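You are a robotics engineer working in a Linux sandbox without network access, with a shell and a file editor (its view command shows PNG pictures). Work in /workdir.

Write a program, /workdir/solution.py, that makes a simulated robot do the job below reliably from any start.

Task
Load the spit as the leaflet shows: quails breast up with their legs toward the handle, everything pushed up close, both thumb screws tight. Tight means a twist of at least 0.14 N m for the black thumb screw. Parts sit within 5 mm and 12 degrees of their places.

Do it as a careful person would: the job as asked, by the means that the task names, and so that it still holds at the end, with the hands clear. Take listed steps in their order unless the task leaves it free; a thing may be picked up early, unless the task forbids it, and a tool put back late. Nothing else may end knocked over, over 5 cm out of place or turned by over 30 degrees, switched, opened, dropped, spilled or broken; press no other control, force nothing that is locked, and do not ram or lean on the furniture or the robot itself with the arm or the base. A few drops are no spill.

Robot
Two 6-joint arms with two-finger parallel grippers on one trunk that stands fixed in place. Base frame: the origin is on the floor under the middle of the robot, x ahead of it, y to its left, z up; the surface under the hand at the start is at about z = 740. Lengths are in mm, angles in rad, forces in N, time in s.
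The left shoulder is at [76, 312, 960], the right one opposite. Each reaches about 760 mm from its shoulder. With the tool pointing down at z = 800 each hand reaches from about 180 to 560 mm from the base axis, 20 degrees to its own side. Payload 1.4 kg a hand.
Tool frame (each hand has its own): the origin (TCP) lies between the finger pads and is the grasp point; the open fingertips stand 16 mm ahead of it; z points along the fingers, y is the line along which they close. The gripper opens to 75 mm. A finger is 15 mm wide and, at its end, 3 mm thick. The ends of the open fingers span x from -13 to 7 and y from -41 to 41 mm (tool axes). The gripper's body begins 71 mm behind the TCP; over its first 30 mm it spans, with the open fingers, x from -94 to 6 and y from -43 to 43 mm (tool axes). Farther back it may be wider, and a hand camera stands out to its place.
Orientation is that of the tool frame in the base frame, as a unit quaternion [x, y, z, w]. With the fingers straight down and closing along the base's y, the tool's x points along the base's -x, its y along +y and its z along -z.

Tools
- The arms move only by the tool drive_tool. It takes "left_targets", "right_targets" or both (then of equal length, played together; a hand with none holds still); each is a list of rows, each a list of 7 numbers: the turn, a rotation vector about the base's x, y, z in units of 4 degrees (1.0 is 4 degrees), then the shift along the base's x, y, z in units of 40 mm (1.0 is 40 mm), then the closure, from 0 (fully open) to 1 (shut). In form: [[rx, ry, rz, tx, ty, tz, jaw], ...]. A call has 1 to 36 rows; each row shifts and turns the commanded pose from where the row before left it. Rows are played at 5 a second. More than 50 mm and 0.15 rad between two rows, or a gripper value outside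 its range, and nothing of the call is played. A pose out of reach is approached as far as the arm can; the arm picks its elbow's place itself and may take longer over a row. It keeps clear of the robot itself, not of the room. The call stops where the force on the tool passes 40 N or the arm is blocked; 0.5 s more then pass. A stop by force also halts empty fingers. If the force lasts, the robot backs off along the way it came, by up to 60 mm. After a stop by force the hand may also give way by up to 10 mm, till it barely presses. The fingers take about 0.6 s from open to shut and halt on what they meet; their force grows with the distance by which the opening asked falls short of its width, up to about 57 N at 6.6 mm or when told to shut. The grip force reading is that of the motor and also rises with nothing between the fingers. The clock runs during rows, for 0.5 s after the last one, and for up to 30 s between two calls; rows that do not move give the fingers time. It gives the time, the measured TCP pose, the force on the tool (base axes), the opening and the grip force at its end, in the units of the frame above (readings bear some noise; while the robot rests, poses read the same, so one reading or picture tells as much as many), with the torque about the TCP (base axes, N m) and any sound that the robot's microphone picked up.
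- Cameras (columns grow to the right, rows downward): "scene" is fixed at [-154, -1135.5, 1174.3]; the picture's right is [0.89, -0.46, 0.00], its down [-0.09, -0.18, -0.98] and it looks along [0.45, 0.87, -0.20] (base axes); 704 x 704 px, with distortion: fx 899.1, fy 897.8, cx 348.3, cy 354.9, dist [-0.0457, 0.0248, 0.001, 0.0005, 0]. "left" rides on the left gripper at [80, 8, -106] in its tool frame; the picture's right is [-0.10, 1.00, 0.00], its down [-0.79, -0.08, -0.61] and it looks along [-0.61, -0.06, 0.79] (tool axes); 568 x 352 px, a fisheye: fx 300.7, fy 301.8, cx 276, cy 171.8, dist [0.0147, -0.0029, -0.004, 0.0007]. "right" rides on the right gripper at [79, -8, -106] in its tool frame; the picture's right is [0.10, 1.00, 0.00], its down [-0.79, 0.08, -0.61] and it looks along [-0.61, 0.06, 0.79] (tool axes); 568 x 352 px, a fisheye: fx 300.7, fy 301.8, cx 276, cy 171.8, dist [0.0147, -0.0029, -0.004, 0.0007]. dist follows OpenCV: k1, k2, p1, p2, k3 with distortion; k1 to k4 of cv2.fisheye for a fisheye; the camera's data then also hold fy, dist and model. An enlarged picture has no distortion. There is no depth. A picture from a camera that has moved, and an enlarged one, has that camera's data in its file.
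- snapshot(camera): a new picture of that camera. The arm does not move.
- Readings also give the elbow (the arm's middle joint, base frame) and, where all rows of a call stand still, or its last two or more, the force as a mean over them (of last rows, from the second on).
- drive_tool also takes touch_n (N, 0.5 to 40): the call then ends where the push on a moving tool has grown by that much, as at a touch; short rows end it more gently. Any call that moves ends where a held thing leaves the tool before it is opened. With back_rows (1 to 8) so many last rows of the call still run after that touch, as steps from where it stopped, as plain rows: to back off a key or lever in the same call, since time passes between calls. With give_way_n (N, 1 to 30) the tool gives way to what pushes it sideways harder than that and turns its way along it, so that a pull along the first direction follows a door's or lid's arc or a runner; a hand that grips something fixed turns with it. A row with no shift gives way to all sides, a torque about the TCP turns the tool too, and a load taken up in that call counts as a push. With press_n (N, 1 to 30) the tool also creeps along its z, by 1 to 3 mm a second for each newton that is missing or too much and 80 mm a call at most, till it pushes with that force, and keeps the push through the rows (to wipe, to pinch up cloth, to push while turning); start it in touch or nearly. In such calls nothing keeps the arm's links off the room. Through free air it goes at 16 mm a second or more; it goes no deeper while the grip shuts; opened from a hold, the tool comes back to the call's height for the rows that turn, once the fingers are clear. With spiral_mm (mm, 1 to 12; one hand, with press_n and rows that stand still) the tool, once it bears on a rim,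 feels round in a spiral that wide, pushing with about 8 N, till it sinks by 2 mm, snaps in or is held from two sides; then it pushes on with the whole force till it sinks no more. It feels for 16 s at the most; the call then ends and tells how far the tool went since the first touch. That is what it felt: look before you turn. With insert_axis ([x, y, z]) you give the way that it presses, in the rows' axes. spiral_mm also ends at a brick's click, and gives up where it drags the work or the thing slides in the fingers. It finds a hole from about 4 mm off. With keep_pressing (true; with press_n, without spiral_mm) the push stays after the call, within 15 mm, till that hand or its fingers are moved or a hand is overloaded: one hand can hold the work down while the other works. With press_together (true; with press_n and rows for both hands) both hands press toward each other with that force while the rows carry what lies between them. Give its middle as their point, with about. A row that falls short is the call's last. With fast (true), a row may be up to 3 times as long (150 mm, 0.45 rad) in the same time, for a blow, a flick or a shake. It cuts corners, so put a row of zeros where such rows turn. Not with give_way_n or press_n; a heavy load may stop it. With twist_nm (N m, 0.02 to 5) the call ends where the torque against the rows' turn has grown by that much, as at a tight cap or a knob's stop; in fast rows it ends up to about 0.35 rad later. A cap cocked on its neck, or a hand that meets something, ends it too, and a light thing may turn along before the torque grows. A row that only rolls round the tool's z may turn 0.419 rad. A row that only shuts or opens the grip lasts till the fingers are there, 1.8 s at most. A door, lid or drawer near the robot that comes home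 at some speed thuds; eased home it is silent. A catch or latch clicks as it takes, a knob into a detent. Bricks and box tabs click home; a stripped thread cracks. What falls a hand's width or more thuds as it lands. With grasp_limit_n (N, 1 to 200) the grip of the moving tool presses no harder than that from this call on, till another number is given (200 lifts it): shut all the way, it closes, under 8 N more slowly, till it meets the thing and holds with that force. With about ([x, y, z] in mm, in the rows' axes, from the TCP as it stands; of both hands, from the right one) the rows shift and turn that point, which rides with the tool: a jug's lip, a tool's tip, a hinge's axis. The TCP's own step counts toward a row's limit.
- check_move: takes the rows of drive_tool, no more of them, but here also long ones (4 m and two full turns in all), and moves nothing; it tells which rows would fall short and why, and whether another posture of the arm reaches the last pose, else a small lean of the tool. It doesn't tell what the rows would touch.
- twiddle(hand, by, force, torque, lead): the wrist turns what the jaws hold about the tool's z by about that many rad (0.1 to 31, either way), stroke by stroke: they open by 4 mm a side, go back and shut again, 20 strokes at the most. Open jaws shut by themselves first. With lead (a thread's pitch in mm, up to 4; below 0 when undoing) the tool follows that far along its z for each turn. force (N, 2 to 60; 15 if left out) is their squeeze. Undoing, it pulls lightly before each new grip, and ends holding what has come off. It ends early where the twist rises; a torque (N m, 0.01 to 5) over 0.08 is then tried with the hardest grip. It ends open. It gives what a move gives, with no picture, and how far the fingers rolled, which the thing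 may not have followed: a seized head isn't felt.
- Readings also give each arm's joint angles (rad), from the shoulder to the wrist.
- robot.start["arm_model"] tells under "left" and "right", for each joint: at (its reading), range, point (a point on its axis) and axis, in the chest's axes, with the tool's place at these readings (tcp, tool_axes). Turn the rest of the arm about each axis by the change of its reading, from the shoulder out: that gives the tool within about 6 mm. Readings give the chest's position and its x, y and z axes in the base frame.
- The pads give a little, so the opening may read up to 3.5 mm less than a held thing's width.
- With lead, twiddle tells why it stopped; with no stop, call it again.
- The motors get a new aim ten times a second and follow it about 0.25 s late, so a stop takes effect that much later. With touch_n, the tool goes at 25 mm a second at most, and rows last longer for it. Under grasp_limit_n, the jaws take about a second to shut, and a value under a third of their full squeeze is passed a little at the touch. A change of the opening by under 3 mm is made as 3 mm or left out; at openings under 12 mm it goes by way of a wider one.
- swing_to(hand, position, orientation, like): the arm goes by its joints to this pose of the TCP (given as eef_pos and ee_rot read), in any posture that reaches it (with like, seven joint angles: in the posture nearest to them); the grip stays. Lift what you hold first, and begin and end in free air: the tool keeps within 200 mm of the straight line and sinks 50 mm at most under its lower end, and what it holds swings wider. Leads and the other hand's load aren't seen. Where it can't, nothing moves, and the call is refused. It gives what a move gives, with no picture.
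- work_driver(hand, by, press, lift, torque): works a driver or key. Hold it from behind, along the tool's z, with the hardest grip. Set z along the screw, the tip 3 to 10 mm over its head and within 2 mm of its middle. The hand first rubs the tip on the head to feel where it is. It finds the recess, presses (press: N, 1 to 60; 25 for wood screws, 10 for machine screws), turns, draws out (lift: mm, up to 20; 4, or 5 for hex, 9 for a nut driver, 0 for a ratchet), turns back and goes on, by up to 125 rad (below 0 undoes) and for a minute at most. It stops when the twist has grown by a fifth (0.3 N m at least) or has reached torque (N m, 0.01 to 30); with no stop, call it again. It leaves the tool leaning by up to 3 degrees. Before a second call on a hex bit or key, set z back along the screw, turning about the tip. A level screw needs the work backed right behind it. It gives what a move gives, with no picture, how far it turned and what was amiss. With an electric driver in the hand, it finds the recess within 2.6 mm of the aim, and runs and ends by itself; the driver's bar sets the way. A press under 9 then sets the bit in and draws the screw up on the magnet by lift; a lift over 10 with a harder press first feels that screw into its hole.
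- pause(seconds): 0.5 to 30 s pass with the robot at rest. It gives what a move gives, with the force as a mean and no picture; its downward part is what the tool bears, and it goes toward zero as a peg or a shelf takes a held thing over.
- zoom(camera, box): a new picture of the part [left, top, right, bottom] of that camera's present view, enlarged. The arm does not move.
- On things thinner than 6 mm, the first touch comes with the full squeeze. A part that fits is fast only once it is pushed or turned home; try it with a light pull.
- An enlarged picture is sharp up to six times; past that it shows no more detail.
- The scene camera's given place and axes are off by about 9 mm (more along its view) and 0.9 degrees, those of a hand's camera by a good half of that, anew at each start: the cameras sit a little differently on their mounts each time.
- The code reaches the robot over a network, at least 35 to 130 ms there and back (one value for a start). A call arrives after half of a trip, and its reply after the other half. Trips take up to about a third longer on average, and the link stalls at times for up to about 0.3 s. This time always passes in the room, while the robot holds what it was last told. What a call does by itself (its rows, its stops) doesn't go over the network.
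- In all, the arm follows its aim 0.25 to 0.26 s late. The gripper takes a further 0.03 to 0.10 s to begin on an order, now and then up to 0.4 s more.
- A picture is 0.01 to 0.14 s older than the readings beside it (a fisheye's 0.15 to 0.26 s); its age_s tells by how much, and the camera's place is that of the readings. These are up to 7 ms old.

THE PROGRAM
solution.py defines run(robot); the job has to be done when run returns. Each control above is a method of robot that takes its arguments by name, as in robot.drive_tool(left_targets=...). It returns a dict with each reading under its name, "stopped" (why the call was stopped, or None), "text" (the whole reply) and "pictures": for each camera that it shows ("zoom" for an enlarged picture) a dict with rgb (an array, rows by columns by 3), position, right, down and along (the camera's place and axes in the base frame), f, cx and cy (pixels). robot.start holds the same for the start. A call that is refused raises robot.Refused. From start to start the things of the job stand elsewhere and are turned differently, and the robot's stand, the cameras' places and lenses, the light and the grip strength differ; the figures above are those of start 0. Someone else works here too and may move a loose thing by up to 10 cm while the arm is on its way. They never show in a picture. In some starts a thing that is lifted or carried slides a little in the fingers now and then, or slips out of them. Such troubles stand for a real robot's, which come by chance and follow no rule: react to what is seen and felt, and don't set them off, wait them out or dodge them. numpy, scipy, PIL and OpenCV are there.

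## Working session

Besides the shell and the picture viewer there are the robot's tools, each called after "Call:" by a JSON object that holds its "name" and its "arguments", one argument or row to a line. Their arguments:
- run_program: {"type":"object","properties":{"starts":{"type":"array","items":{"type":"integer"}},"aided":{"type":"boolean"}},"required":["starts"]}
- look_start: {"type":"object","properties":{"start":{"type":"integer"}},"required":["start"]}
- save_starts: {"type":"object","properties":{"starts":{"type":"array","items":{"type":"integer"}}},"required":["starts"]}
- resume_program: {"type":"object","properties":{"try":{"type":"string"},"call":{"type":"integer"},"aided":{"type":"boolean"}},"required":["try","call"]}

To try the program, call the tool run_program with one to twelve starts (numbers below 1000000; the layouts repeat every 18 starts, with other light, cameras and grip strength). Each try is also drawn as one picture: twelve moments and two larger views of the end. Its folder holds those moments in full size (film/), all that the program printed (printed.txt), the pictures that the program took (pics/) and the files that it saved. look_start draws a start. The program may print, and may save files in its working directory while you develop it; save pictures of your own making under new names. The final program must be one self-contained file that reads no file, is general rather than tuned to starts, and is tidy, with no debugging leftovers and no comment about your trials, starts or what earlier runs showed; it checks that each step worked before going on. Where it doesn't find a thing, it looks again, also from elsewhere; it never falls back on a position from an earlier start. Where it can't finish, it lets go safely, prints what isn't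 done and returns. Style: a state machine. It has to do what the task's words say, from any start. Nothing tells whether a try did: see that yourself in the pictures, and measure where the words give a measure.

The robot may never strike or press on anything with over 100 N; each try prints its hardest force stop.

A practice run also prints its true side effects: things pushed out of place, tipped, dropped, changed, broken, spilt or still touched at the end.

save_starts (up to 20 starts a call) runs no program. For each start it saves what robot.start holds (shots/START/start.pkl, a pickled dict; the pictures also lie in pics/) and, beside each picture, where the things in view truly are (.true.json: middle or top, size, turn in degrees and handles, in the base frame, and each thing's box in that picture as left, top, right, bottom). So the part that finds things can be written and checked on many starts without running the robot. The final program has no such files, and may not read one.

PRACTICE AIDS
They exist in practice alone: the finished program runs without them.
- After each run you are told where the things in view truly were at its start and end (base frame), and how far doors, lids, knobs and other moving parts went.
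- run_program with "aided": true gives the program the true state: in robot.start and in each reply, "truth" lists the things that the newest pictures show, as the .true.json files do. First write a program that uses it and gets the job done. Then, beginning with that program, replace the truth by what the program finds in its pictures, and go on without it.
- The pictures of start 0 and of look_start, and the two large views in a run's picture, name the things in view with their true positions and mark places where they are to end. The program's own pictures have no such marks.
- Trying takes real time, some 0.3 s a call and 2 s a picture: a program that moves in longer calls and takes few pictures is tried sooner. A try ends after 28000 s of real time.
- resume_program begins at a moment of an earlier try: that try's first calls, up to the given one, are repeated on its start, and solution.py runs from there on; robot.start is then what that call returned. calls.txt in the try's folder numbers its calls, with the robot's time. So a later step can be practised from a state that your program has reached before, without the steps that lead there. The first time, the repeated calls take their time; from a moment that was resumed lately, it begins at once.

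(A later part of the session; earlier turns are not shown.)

```bash
cd /workdir && wc -l src/*.py && cat src/a_base.py src/b_robot.py
```

```text
   174 src/a_base.py
   392 src/b_robot.py
   153 src/c_calib.py
   162 src/d_shapes.py
   138 src/e_fit.py
   165 src/f_world.py
   149 src/g_parts.py
   146 src/h_plans.py
   139 src/i_hands.py
   270 src/j_scan.py
   262 src/k_rod.py
   130 src/l_screws.py
   280 src/m_job.py
  2560 total
"""Loads a quail spit with a two-armed robot, as the leaflet shows."""
import collections
import contextlib
import copy
import functools
import heapq
import itertools

import cv2
import numpy as np
from scipy.linalg import block_diag
from scipy.sparse.csgraph import dijkstra
from scipy.spatial.transform import Rotation

# ---------------------------------------------------------------------------
# Geometry helpers (mm, rad; poses are 4 x 4 matrices)
# ---------------------------------------------------------------------------
EX, EY, EZ = np.eye(3)
deg = np.radians


def turn(vector):
    return cv2.Rodrigues(np.asarray(vector, float))[0]


def turn_vector(matrix):
    return Rotation.from_matrix(matrix).as_rotvec()


def pose(rotation=None, position=(0, 0, 0)):
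    T = np.eye(4)
    if rotation is not None:
        T[:3, :3] = rotation
    T[:3, 3] = position
    return T


def inverse(T):
    return pose(T[:3, :3].T, -T[:3, :3].T @ T[:3, 3])


def apply(T, points):
    return np.asarray(points, float) @ T[:3, :3].T + T[:3, 3]


def shifted(T, shift):
    return pose(T[:3, :3], T[:3, 3] + shift)


def turned(T, vector, about):
    """T turned by a rotation vector about a point, both in the base frame."""
    R = turn(vector)
    return pose(R @ T[:3, :3], about + R @ (T[:3, 3] - about))


def difference(A, B):
    """Rotation vector and shift that lead from pose B to pose A."""
    return np.r_[turn_vector(A[:3, :3] @ B[:3, :3].T), A[:3, 3] - B[:3, 3]]


def between(A, B, share):
    d = difference(B, A) * share
    return pose(turn(d[:3]) @ A[:3, :3], A[:3, 3] + d[3:])


def unit(v):
    v = np.asarray(v, float)
    return v / np.maximum(np.linalg.norm(v, axis=-1, keepdims=True), 1e-12)


def norm(v):
    return np.linalg.norm(v, axis=-1)


def skew(v):
    return np.cross(np.eye(3), v[..., None, :])


def axes_from(y, z):
    """Rotation with the given z axis and its y axis as near as can be to y."""
    z = unit(z)
    x = unit(np.cross(y, z))
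    return np.c_[x, np.cross(z, x), z]


class Trouble(Exception):
    """A step did not work out."""


class Missing(Trouble):
    """A part is not where it was thought to be."""


class Dropped(Missing):
    """A part has left the fingers."""


class Stuck(Exception):
    """There is no point in trying on."""


# ---------------------------------------------------------------------------
# Arm kinematics (side: +1 left, -1 right)
# ---------------------------------------------------------------------------
JOINT_LOW = np.array([-2.583, -1.536, 0.035, -1.536, 0.035, -2.059])
JOINT_HIGH = np.array([3.019, 2.059, 3.054, 1.536, 3.107, 2.059])
UPPER_ARM, FOREARM, ELBOW_BEND, WRIST_LINK = 264.0, 252.24, 0.2402, 74.1
WRIST_TO_TCP = np.array([44.0, 0.0, 166.3])
BORNE = np.array([1.2, 1.0, 0.45, 0.95]) * (np.arange(4) >= np.array([[4], [0], [1], [2], [3], [4]]))  # kg on each joint


def shoulder(side):
    return np.array([60.0, 300.0 * side, 960.0])


def chain(q, side):
    """Tool pose, and a point on each joint's axis with that axis."""
    out = np.array([np.cos(q[0]), -side * np.sin(q[0]), 0.0])
    across = np.array([-out[1], out[0], 0.0])

    def link(angle):
        return out * np.sin(angle) + EZ * np.cos(angle)

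    pitch = q[1] + q[2] + q[3]
    p0 = shoulder(side)
    p1 = p0 + 20 * out
    p2 = p1 + UPPER_ARM * link(q[1])
    p3 = p2 + FOREARM * link(q[1] + q[2] - ELBOW_BEND)
    p4 = p3 + WRIST_LINK * link(pitch)
    swing = link(pitch - np.pi / 2)
    R = np.array([-swing, across, link(pitch)]).T
    R = turn(swing * side * (q[4] - np.pi / 2)) @ R @ turn(-side * q[5] * EZ)
    axes = np.array([-side * EZ, across, across, across, side * swing, -side * R[:, 2]])
    return pose(R, p4 + R @ WRIST_TO_TCP), np.array([p0, p1, p2, p3, p4, p4]), axes


def forward(q, side):
    return chain(q, side)[0]


def jacobian(q, side):
    """Rows: turn (rad) and shift (mm) of the tool for each joint."""
    T, points, axes = chain(q, side)
    return np.r_[axes.T, np.cross(axes, T[:3, 3] - points).T]


def solve_joints(T, side):
    """Joint angles for a tool pose, or None beyond the arm's length."""
    R = T[:3, :3]
    wrist = T[:3, 3] - R @ WRIST_TO_TCP - shoulder(side)
    heading = np.arctan2(wrist[1], wrist[0])
    out = np.array([np.cos(heading), np.sin(heading), 0.0])
    z = R[:, 2]
    pitch = np.arctan2(z @ out, z[2]) % (2 * np.pi)
    swing = EZ * np.sin(pitch) - out * np.cos(pitch)
    u = wrist @ out - 20 - WRIST_LINK * np.sin(pitch)
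    v = wrist[2] - WRIST_LINK * np.cos(pitch)
    c = (u * u + v * v - UPPER_ARM ** 2 - FOREARM ** 2) / (2 * UPPER_ARM * FOREARM)
    if abs(c) > 1:
        return None
    elbow = np.arccos(c)
    lean = np.arctan2(u, v) - np.arctan2(FOREARM * np.sin(elbow), UPPER_ARM + FOREARM * c)
    sideways = np.clip(z[1] * out[0] - z[0] * out[1], -1, 1)
    return np.array([-side * heading, lean, elbow + ELBOW_BEND, pitch - lean - elbow - ELBOW_BEND,
                     np.pi / 2 + side * np.arcsin(sideways),
                     -side * np.arctan2(swing @ R[:, 1], -swing @ R[:, 0])])


def gravity_load(q, side):
    """The torque (N m) that the arm's own weight puts on each joint."""
    T, points, axes = chain(q, side)
    centres = np.r_[(points[1:4] + points[2:5]) / 2, [points[4] + 65 * T[:3, 2]]]
    levers = (centres[:, :2] - points[:, None, :2]) * BORNE[..., None]
    return (axes[:, 1::-1] * [1, -1] * levers.sum(1)).sum(1) * 9.8e-3

# ---------------------------------------------------------------------------
# Cameras
# ---------------------------------------------------------------------------
class View:
    """A picture with the calibrated pose of its camera."""

    def __init__(self, picture, T):
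        self.rgb = picture["rgb"]
        self.T = T
        self.focal = np.array([picture["f"], picture.get("fy", picture["f"])], float)
        self.centre = np.array([picture["cx"], picture["cy"]], float)
        self.dist = picture["dist"] if picture.get("model") == "fisheye" else None
        self.size = np.array(self.rgb.shape[1::-1])
        self.blind = np.zeros(self.rgb.shape[:2], bool)
        self.screens = []

    @property
    def eye(self):
        return self.T[:3, 3]

    def scale(self, point):
        """Pixels to a millimetre at a point."""
        return self.focal[0] / norm(point - self.eye)

    def slopes(self, blur):
        """Change of log brightness over one blur width: along columns and rows, for each colour."""
        return self._slopes(2 ** (round(2 * np.log2(blur)) / 2))

    @functools.lru_cache(maxsize=10)
    def _slopes(self, blur):
        smooth = cv2.GaussianBlur(np.log(self.rgb.astype(np.float32) + 25), (0, 0), blur)
        return np.concatenate([cv2.Sobel(smooth, -1, *way, ksize=1, scale=blur / 2) for way in ((1, 0), (0, 1))], 2)

    def _fisheye(self, angle):
        return 1 + sum(k * angle ** (2 * i + 2) for i, k in enumerate(self.dist))

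    def project(self, points):
        local = (np.asarray(points, float) - self.eye) @ self.T[:3, :3]
        if self.dist is None:
            scale = 1 / np.maximum(local[..., 2], 1e-3)
        else:
            radius = np.maximum(norm(local[..., :2]), 1e-9)
            angle = np.minimum(np.arctan2(radius, local[..., 2]), 1.5)
            scale = angle * self._fisheye(angle) / radius
        return local[..., :2] * scale[..., None] * self.focal + self.centre

    def local_rays(self, pixels):
        xy = (np.asarray(pixels, float) - self.centre) / self.focal
        if self.dist is None:
            return unit(np.concatenate([xy, np.ones_like(xy[..., :1])], -1))
        radius = angle = np.maximum(norm(xy), 1e-9)
        for _ in range(5):
            angle = radius / self._fisheye(angle)
        return np.concatenate([xy * (np.sin(angle) / radius)[..., None], np.cos(angle)[..., None]], -1)

    def rays(self, pixels):
        return self.local_rays(pixels) @ self.T[:3, :3].T

    def on_level(self, pixels, z):
        rays = self.rays(pixels)
        return self.eye + rays * ((z - self.eye[2]) / np.minimum(rays[..., 2], -1e-3))[..., None]

    def cover(self, things, above=0.0, border=1.2):
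        """Marks the part of the picture that things take up as blind, but for pieces that are not above a height."""
        mask = self.blind.astype(np.uint8)
        for thing in things:
            for corners in thing.shape.pieces:
                corners = apply(thing.T, corners)
                if ((corners - self.eye) @ self.T[:3, 2]).min() > 10 and corners[:, 2].max() > above:
                    hull = cv2.convexHull(np.clip(self.project(corners), -9000, 9000).astype(np.int32))
                    cv2.fillConvexPoly(mask, hull, 1)
                    cv2.polylines(mask, [hull], True, 1, 1 + int(2 * border * self.scale(thing.place)))
        self.blind = mask > 0

    def shows(self, pixels, border=2):
        """Which pixels lie in the picture and are not hidden by the hand."""
        inside = ((pixels >= border) & (pixels < self.size - 1 - border)).all(-1)
        index = np.where(inside[..., None], np.rint(pixels), 0).astype(int)
        return inside & ~self.blind[index[..., 1], index[..., 0]]


def camera_pose(picture):
    axes = np.array([picture["right"], picture["down"], picture["along"]], float).T
    return pose(Rotation.from_matrix(axes).as_matrix(), picture["position"])


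# ---------------------------------------------------------------------------
# Arms: soft joints with friction and backlash, driven through Cartesian rows
# ---------------------------------------------------------------------------
FRICTION = np.array([[7.2, 8.2, 8.6, 20.2, 16.3, 15.3], [0, 2.4, 1.9, 3.6, 7.5, 0]]) * 1e-3  # rad, and rad for each N m
SAG = np.array([[0, -1.1, -5.5, 0, 0, 0], [0, -0.5, 0.5, 0, -4.2, 0]]) * 1e-3
BACKLASH = deg([0.19, 0.07, 0.0, 0.04, 0.09, 0.08])
STIFFNESS = np.array([75.0, 75.0, 75.0, 10.0, 10.0, 10.0])
GIVE = deg([0.0, 0.07, 0.045, 0.5, 0.55, 0.0])
WORKING_POSTURE = np.array([0.0, 0.3, 1.8, 1.04, np.pi / 2, 0.0])
FULL_OPENING = 75.0


class Arm:
    """One arm. Its poses and joint angles are the true ones, after calibration."""

    def __init__(self, robot, name, side):
        self.robot, self.name, self.side = robot, name, side
        self.motors = np.delete(robot.start["arm_model"][name]["at"], 2)
        self.command = forward(self.motors, side)
        self.aim = self.motors.copy()
        self.wide_picture = robot.start["pictures"][name]
        self.nominal_mount = inverse(self.command) @ camera_pose(self.wide_picture)
        self.set_calibration(np.zeros(19))
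        self.play = np.zeros(6)
        self.own_lag, self.recent_lag = np.zeros((2, 6)), np.zeros(6)
        self.way, self.taut, self.strain = np.zeros(6), np.zeros(6), np.zeros(6)
        self.opening = self.width = FULL_OPENING
        self.torque = np.zeros(3)
        self.stopped, self.in_step, self.rested = None, False, False
        self.held, self.grasp, self.held_width, self.taken_at = None, None, 0.0, None

    def set_calibration(self, values):
        """Six joint offsets, the camera's mount, the shoulder's turn, the tool's shift and the amount of backlash."""
        self.calibration, self.offsets, self.slack = values, values[:6], 1 + values[18]
        self.mount = self.nominal_mount @ pose(turn(values[6:9]), values[9:12])
        self.base = turned(np.eye(4), values[12:15], shoulder(self.side))
        exact, offset = (forward(WORKING_POSTURE + share * self.offsets, self.side)[:3, 3] for share in (0, 1))
        self.shift = exact - offset + values[15:18]

    def shift_at(self, q):
        """The tool's shift makes up for the joint offsets in the working posture; it fades as the arm stretches."""
        bend = (q[2] - ELBOW_BEND) / 2
        x, y, z = self.shift
        lengthwise = np.sin(q[1] + bend) * (x * np.cos(q[0]) - y * self.side * np.sin(q[0])) + z * np.cos(q[1] + bend)
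        return self.shift * min(1, 36 * np.sin(bend) / max(abs(lengthwise), 1e-6))

    def joints_for(self, motors, play):
        q = motors + self.offsets + play * self.slack
        return q + GIVE * gravity_load(q, self.side)

    def motors_for(self, q):
        return q - self.offsets - GIVE * gravity_load(q - GIVE * gravity_load(q, self.side), self.side)

    def tool_at(self, q):
        return self.base @ shifted(forward(q, self.side), self.shift_at(q))

    @property
    def q(self):
        return self.joints_for(self.motors, self.play)

    @property
    def tool(self):
        return self.tool_at(self.q)

    @property
    def held_pose(self):
        return self.tool @ inverse(self.grasp)

    def reach(self, T, margin=0.07):
        """Joint angles for a tool pose, or None if a joint would be near its end."""
        T, shift = inverse(self.base) @ T, 0.3 * self.shift
        for _ in range(6):
            q = solve_joints(shifted(T, -shift), self.side)
            if q is None:
                return None
            used, shift = shift, self.shift_at(q)
            if norm(shift - used) < 0.1:
                break
        if q[2] < ELBOW_BEND + 0.22 + 2 * margin:
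            return None
        motors = q - self.offsets
        return q if min((motors - JOINT_LOW).min(), (JOINT_HIGH - motors).min()) > margin else None

    # -- readings
    def read(self, reply):
        motors = np.delete(reply[self.name + "_joint angles"], 2)
        self.play = np.clip(self.play - (motors - self.motors), -BACKLASH, BACKLASH)
        self.motors = motors
        self.width, self.torque = reply[self.name + "_width"], np.array(reply[self.name + "_torque"])
        self.stopped, self.rested = reply["stopped"], False

    def rest(self):
        """The joints creep on for a moment after a move, and pictures lag."""
        if not self.rested:
            self.read(self.robot.pause(seconds=0.5))
            self.rested = True

    def lose_aim(self, reason):
        """After a stop the robot aims at where the arm stands; that is known only roughly until the next swing."""
        self.stopped, self.in_step = reason, False
        self.aim, self.taut, self.strain = self.motors.copy(), np.zeros(6), np.zeros(6)
        self.command = forward(self.aim, self.side)

    def regain_aim(self):
        """Gives the robot an absolute aim, so that its rows count from a known pose again."""
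        self.aim, self.taut = np.clip(self.motors, JOINT_LOW + 0.03, JOINT_HIGH - 0.03), np.zeros(6)
        self.command = forward(self.aim, self.side)
        try:
            self.read(self.robot.swing_to(hand=self.name, position=self.command[:3, 3].tolist(),
                                          orientation=Rotation.from_matrix(self.command[:3, :3]).as_quat().tolist(),
                                          like=np.insert(self.aim, 2, 0).tolist()))
            self.in_step = True
        except self.robot.Refused:
            pass

    def snapshot(self):
        self.rest()
        return self._view(self.robot.snapshot(camera=self.name)["pictures"][self.name])

    def zoom(self, point, size):
        """Enlarged picture of about so many mm round a point."""
        self.rest()
        wide = View(self.wide_picture, self.tool @ self.mount)
        half = np.clip(wide.focal[0] * size / 2 / norm(point - wide.eye), 40, wide.size[1] / 2 - 1)
        middle = np.clip(wide.project(point), half, wide.size - half - 0.01)
        box = [float(v) for v in np.r_[middle - half, middle + half]]
        return self._view(self.robot.zoom(camera=self.name, box=box)["pictures"]["zoom"])

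    def _view(self, picture):
        view = View(picture, self.tool @ self.mount)
        view.cover(hand_at(self.tool, self.width))
        return view

    # -- rows
    def lag_at(self, q, way):
        """How far each joint stays behind its aim when it comes to q, going its way (+1 or -1)."""
        load = gravity_load(q, self.side)
        own = np.where(way > 0, *self.own_lag) * np.abs(way)
        return SAG[0] + SAG[1] * load + way * (FRICTION[0] + FRICTION[1] * np.abs(load)) + own

    def aims_along(self, path, load=None):
        """Motor aims that make the joints follow a path in spite of their friction and backlash.

        load is the torque (N m) and force (N) that the tool is to exert by the end of the path."""
        aims = []
        previous = start = self.q
        lead = self.aim - self.strain - self.motors - self.play * self.slack
        first_strain, self.strain = self.strain, np.zeros(6)
        if load is not None:
            self.strain = jacobian(path[-1], self.side).T @ (load * [1, 1, 1, 1e-3, 1e-3, 1e-3]) / STIFFNESS
        for i, q in enumerate(path):
            moves = np.abs(q - previous) > 0.0011
            self.way = np.where(moves, np.sign(q - previous), self.way)
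            self.taut = np.where((self.way == self.taut) & (np.abs(q - start) < 0.15), self.taut, 0)
            lag = self.lag_at(q, self.way) + self.recent_lag * np.exp(-norm(q - start)) - 0.002 * self.way * (self.taut == 0)
            lead = np.where(moves, lag + self.way * BACKLASH * self.slack, lead)
            previous = np.where(moves, q, previous)
            strain = first_strain + (self.strain - first_strain) * (i + 1) / len(path)
            aims.append(self.motors_for(previous) + lead + strain)
        return aims

    def rows_to(self, aims, openings):
        """Rows of drive_tool that lead through the motor aims."""
        rows = []
        for aim, opening in zip(aims, openings):
            aim = np.clip(aim, JOINT_LOW + 0.01, JOINT_HIGH - 0.01)
            aim[2] = max(aim[2], ELBOW_BEND + 0.12)
            size = difference(forward(aim, self.side), self.command)
            count = int(max(norm(size[:3]) / 0.135, norm(size[3:]) / 45)) + 1
            for share in np.arange(1, count + 1) / count:
                T = forward(self.aim + (aim - self.aim) * share, self.side)
                step = difference(T, self.command)
                closure = float(np.clip(1 - opening / FULL_OPENING, 0, 1))
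                rows.append([*map(float, step[:3] / deg(4)), *map(float, step[3:] / 40), closure])
                self.command = T
            self.aim, self.opening = aim, opening
        return rows

    def learn_lag(self, before):
        """Notes how far each joint stays behind its aim after a move in free air."""
        step = self.motors - before
        self.recent_lag *= np.exp(-norm(step))
        surprise = np.clip(self.aim - self.motors - self.lag_at(self.q, self.way) - self.recent_lag, -0.02, 0.02)
        moved = step * self.way > 0.001
        stuck = ~moved & (surprise * self.way > -0.002) & (self.way != 0)
        self.own_lag += 0.08 * surprise * moved * [self.way > 0, self.way < 0]
        self.recent_lag += 0.6 * surprise * moved + (surprise + 0.0005 * self.way) * stuck
        self.own_lag, self.recent_lag = np.clip(self.own_lag, -0.012, 0.012), np.clip(self.recent_lag, -0.022, 0.022)
        self.taut = np.where(moved | stuck, self.way, self.taut)

    # -- paths
    def joint_path(self, goal, start=None):
        start = self.q if start is None else start
        marks = [forward(start + (goal - start) * s, self.side) for s in np.linspace(0, 1, 5)]
        steps = np.array([difference(b, a) for a, b in zip(marks, marks[1:])])
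        rows = max(norm(steps[:, :3]).sum() / 0.12, norm(steps[:, 3:]).sum() / 39, np.abs(goal - start).max() / 0.15)
        return [start + (goal - start) * s for s in eased(rows)]

    def straight_path(self, goal, step=12.0, start=None):
        start = self.tool if start is None else start
        d = difference(goal, start)
        rows = max(norm(d[3:]) / step, norm(d[:3]) * 200 / step)
        path = [self.reach(between(start, goal, s), 0.02) for s in eased(rows)]
        if any(q is None for q in path):
            raise Trouble("a straight move leaves the reach of the %s arm" % self.name)
        return path

    # -- moves
    def follow(self, path, load=None, opening=None, **options):
        opening = self.opening if opening is None else opening
        before = self.motors
        aims = self.aims_along(path, load)
        drive({self: self.rows_to(aims + aims[-1:], itertools.repeat(opening))}, **options)
        if load is None and not self.stopped:
            self.learn_lag(before)
        if self.held and self.stopped:
            self.read(self.robot.pause(seconds=1.0) | {"stopped": self.stopped})
        if self.held and self.width < 0.6 * self.held_width:
            thing, self.held = self.held, None
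            thing.put(self.held_pose)
            raise Dropped("the %s has slipped out of the %s hand" % (thing.name, self.name))

    def settle(self, goal, tolerance=1.0, tries=6, loose=()):
        """Works the tool onto a pose, moving as few joints as will do, since each one sticks and slips.

        Along the directions in loose the place matters little. Returns the miss that is left."""
        weights = np.diag([90.0, 90.0, 90.0, 1.0, 1.0, 1.0])
        for direction in loose:
            weights[3:, 3:] -= 0.75 * np.outer(direction, direction)
        for attempt in range(tries + 1):
            miss = weights @ difference(goal, self.tool)
            if norm(miss) < tolerance or attempt == tries:
                return norm(miss)
            effects = weights @ jacobian(self.q, self.side)
            options = []
            for chosen in itertools.product((0, 1), repeat=6):
                step = np.linalg.lstsq(effects * chosen, miss, rcond=1e-6)[0]
                scatter = np.where(np.sign(step) == self.taut, 0.0018, 0.003) + np.maximum(0.004 - np.abs(step), 0)
                options.append((norm(miss - effects @ step) ** 2 + ((effects * chosen * scatter) ** 2).sum(), step))
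            self.follow([self.q + min(options[1:], key=lambda option: option[0])[1]])

    def glide(self, goal, step=12.0, **options):
        self.follow(self.straight_path(goal, step), **options)

    def slide(self, start, direction, distance, limit, step=10.0, free=0.0):
        """Moves the tool along a line from the pose start, pushing with at most limit N. Returns how far it got.

        Up to the distance free nothing is expected in the way."""
        force, stuck = 0.0, False
        done = (self.tool[:3, 3] - start[:3, 3]) @ direction
        while done < distance - 1.2:
            ahead = min(done + (3 if stuck else np.clip(free - done, step, 70 if self.held else 40)), distance)
            unloaded = ahead <= free and force < 1 and not self.held
            self.follow(self.straight_path(shifted(start, ahead * direction), np.clip((ahead - done) / 3, 5, 20)),
                        load=None if unloaded else np.r_[0, 0, 0, force * direction])
            before, done = done, (self.tool[:3, 3] - start[:3, 3]) @ direction
            stuck = done - before < 0.3 * (ahead - before)
            if not self.in_step:
                self.regain_aim()
                break
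            if stuck and force >= limit:
                break
            force = np.clip(force + (0.5 * limit if stuck else 0.15 * (ahead - done)), 0, limit)
        if force > 1:
            self.follow([self.q], load=np.zeros(6))
        return done

    def relax(self):
        """Takes the strain out of the joints, so that the hand stays put when it lets go."""
        self.strain, self.taut = np.zeros(6), np.zeros(6)
        drive({self: self.rows_to([self.motors + self.lag_at(self.q, np.zeros(6))], [self.opening])})

    def withdraw(self, shift):
        """Moves the tool by as much of a shift as the arm can reach."""
        for share in np.linspace(1, 0.1, 10):
            if self.reach(shifted(self.tool, share * shift), 0.03) is not None:
                return self.glide(shifted(self.tool, share * shift), 8)

    def set_fingers(self, opening, **options):
        drive({self: self.rows_to([self.aim], [opening])}, **options)


def eased(rows):
    """Shares of a way, one for each row, that start and end gently."""
    count = int(np.ceil(rows)) + (2 if rows > 2 else 0)
    speed = np.minimum(1, np.minimum(np.arange(1, count + 1), np.arange(count, 0, -1) - 0.4) / 2.2)
    return np.cumsum(speed) / speed.sum() if count > 1 else np.ones(1)


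def drive(rows_of, **options):
    """Plays rows for one arm or both."""
    count = max(map(len, rows_of.values()))
    padded = {arm: rows + [[0.0] * 6 + rows[-1][6:]] * (count - len(rows)) for arm, rows in rows_of.items()}
    robot = next(iter(rows_of)).robot
    for first in range(0, count, 36):
        reply = robot.drive_tool(**{arm.name + "_targets": rows[first:first + 36] for arm, rows in padded.items()},
                                 **options)
        for arm in rows_of:
            arm.read(reply)
        if reply["stopped"] or any("out of reach" in key for key in reply):
            for arm in rows_of:
                arm.lose_aim(reply["stopped"] or "out of reach")
            break
    return reply
```

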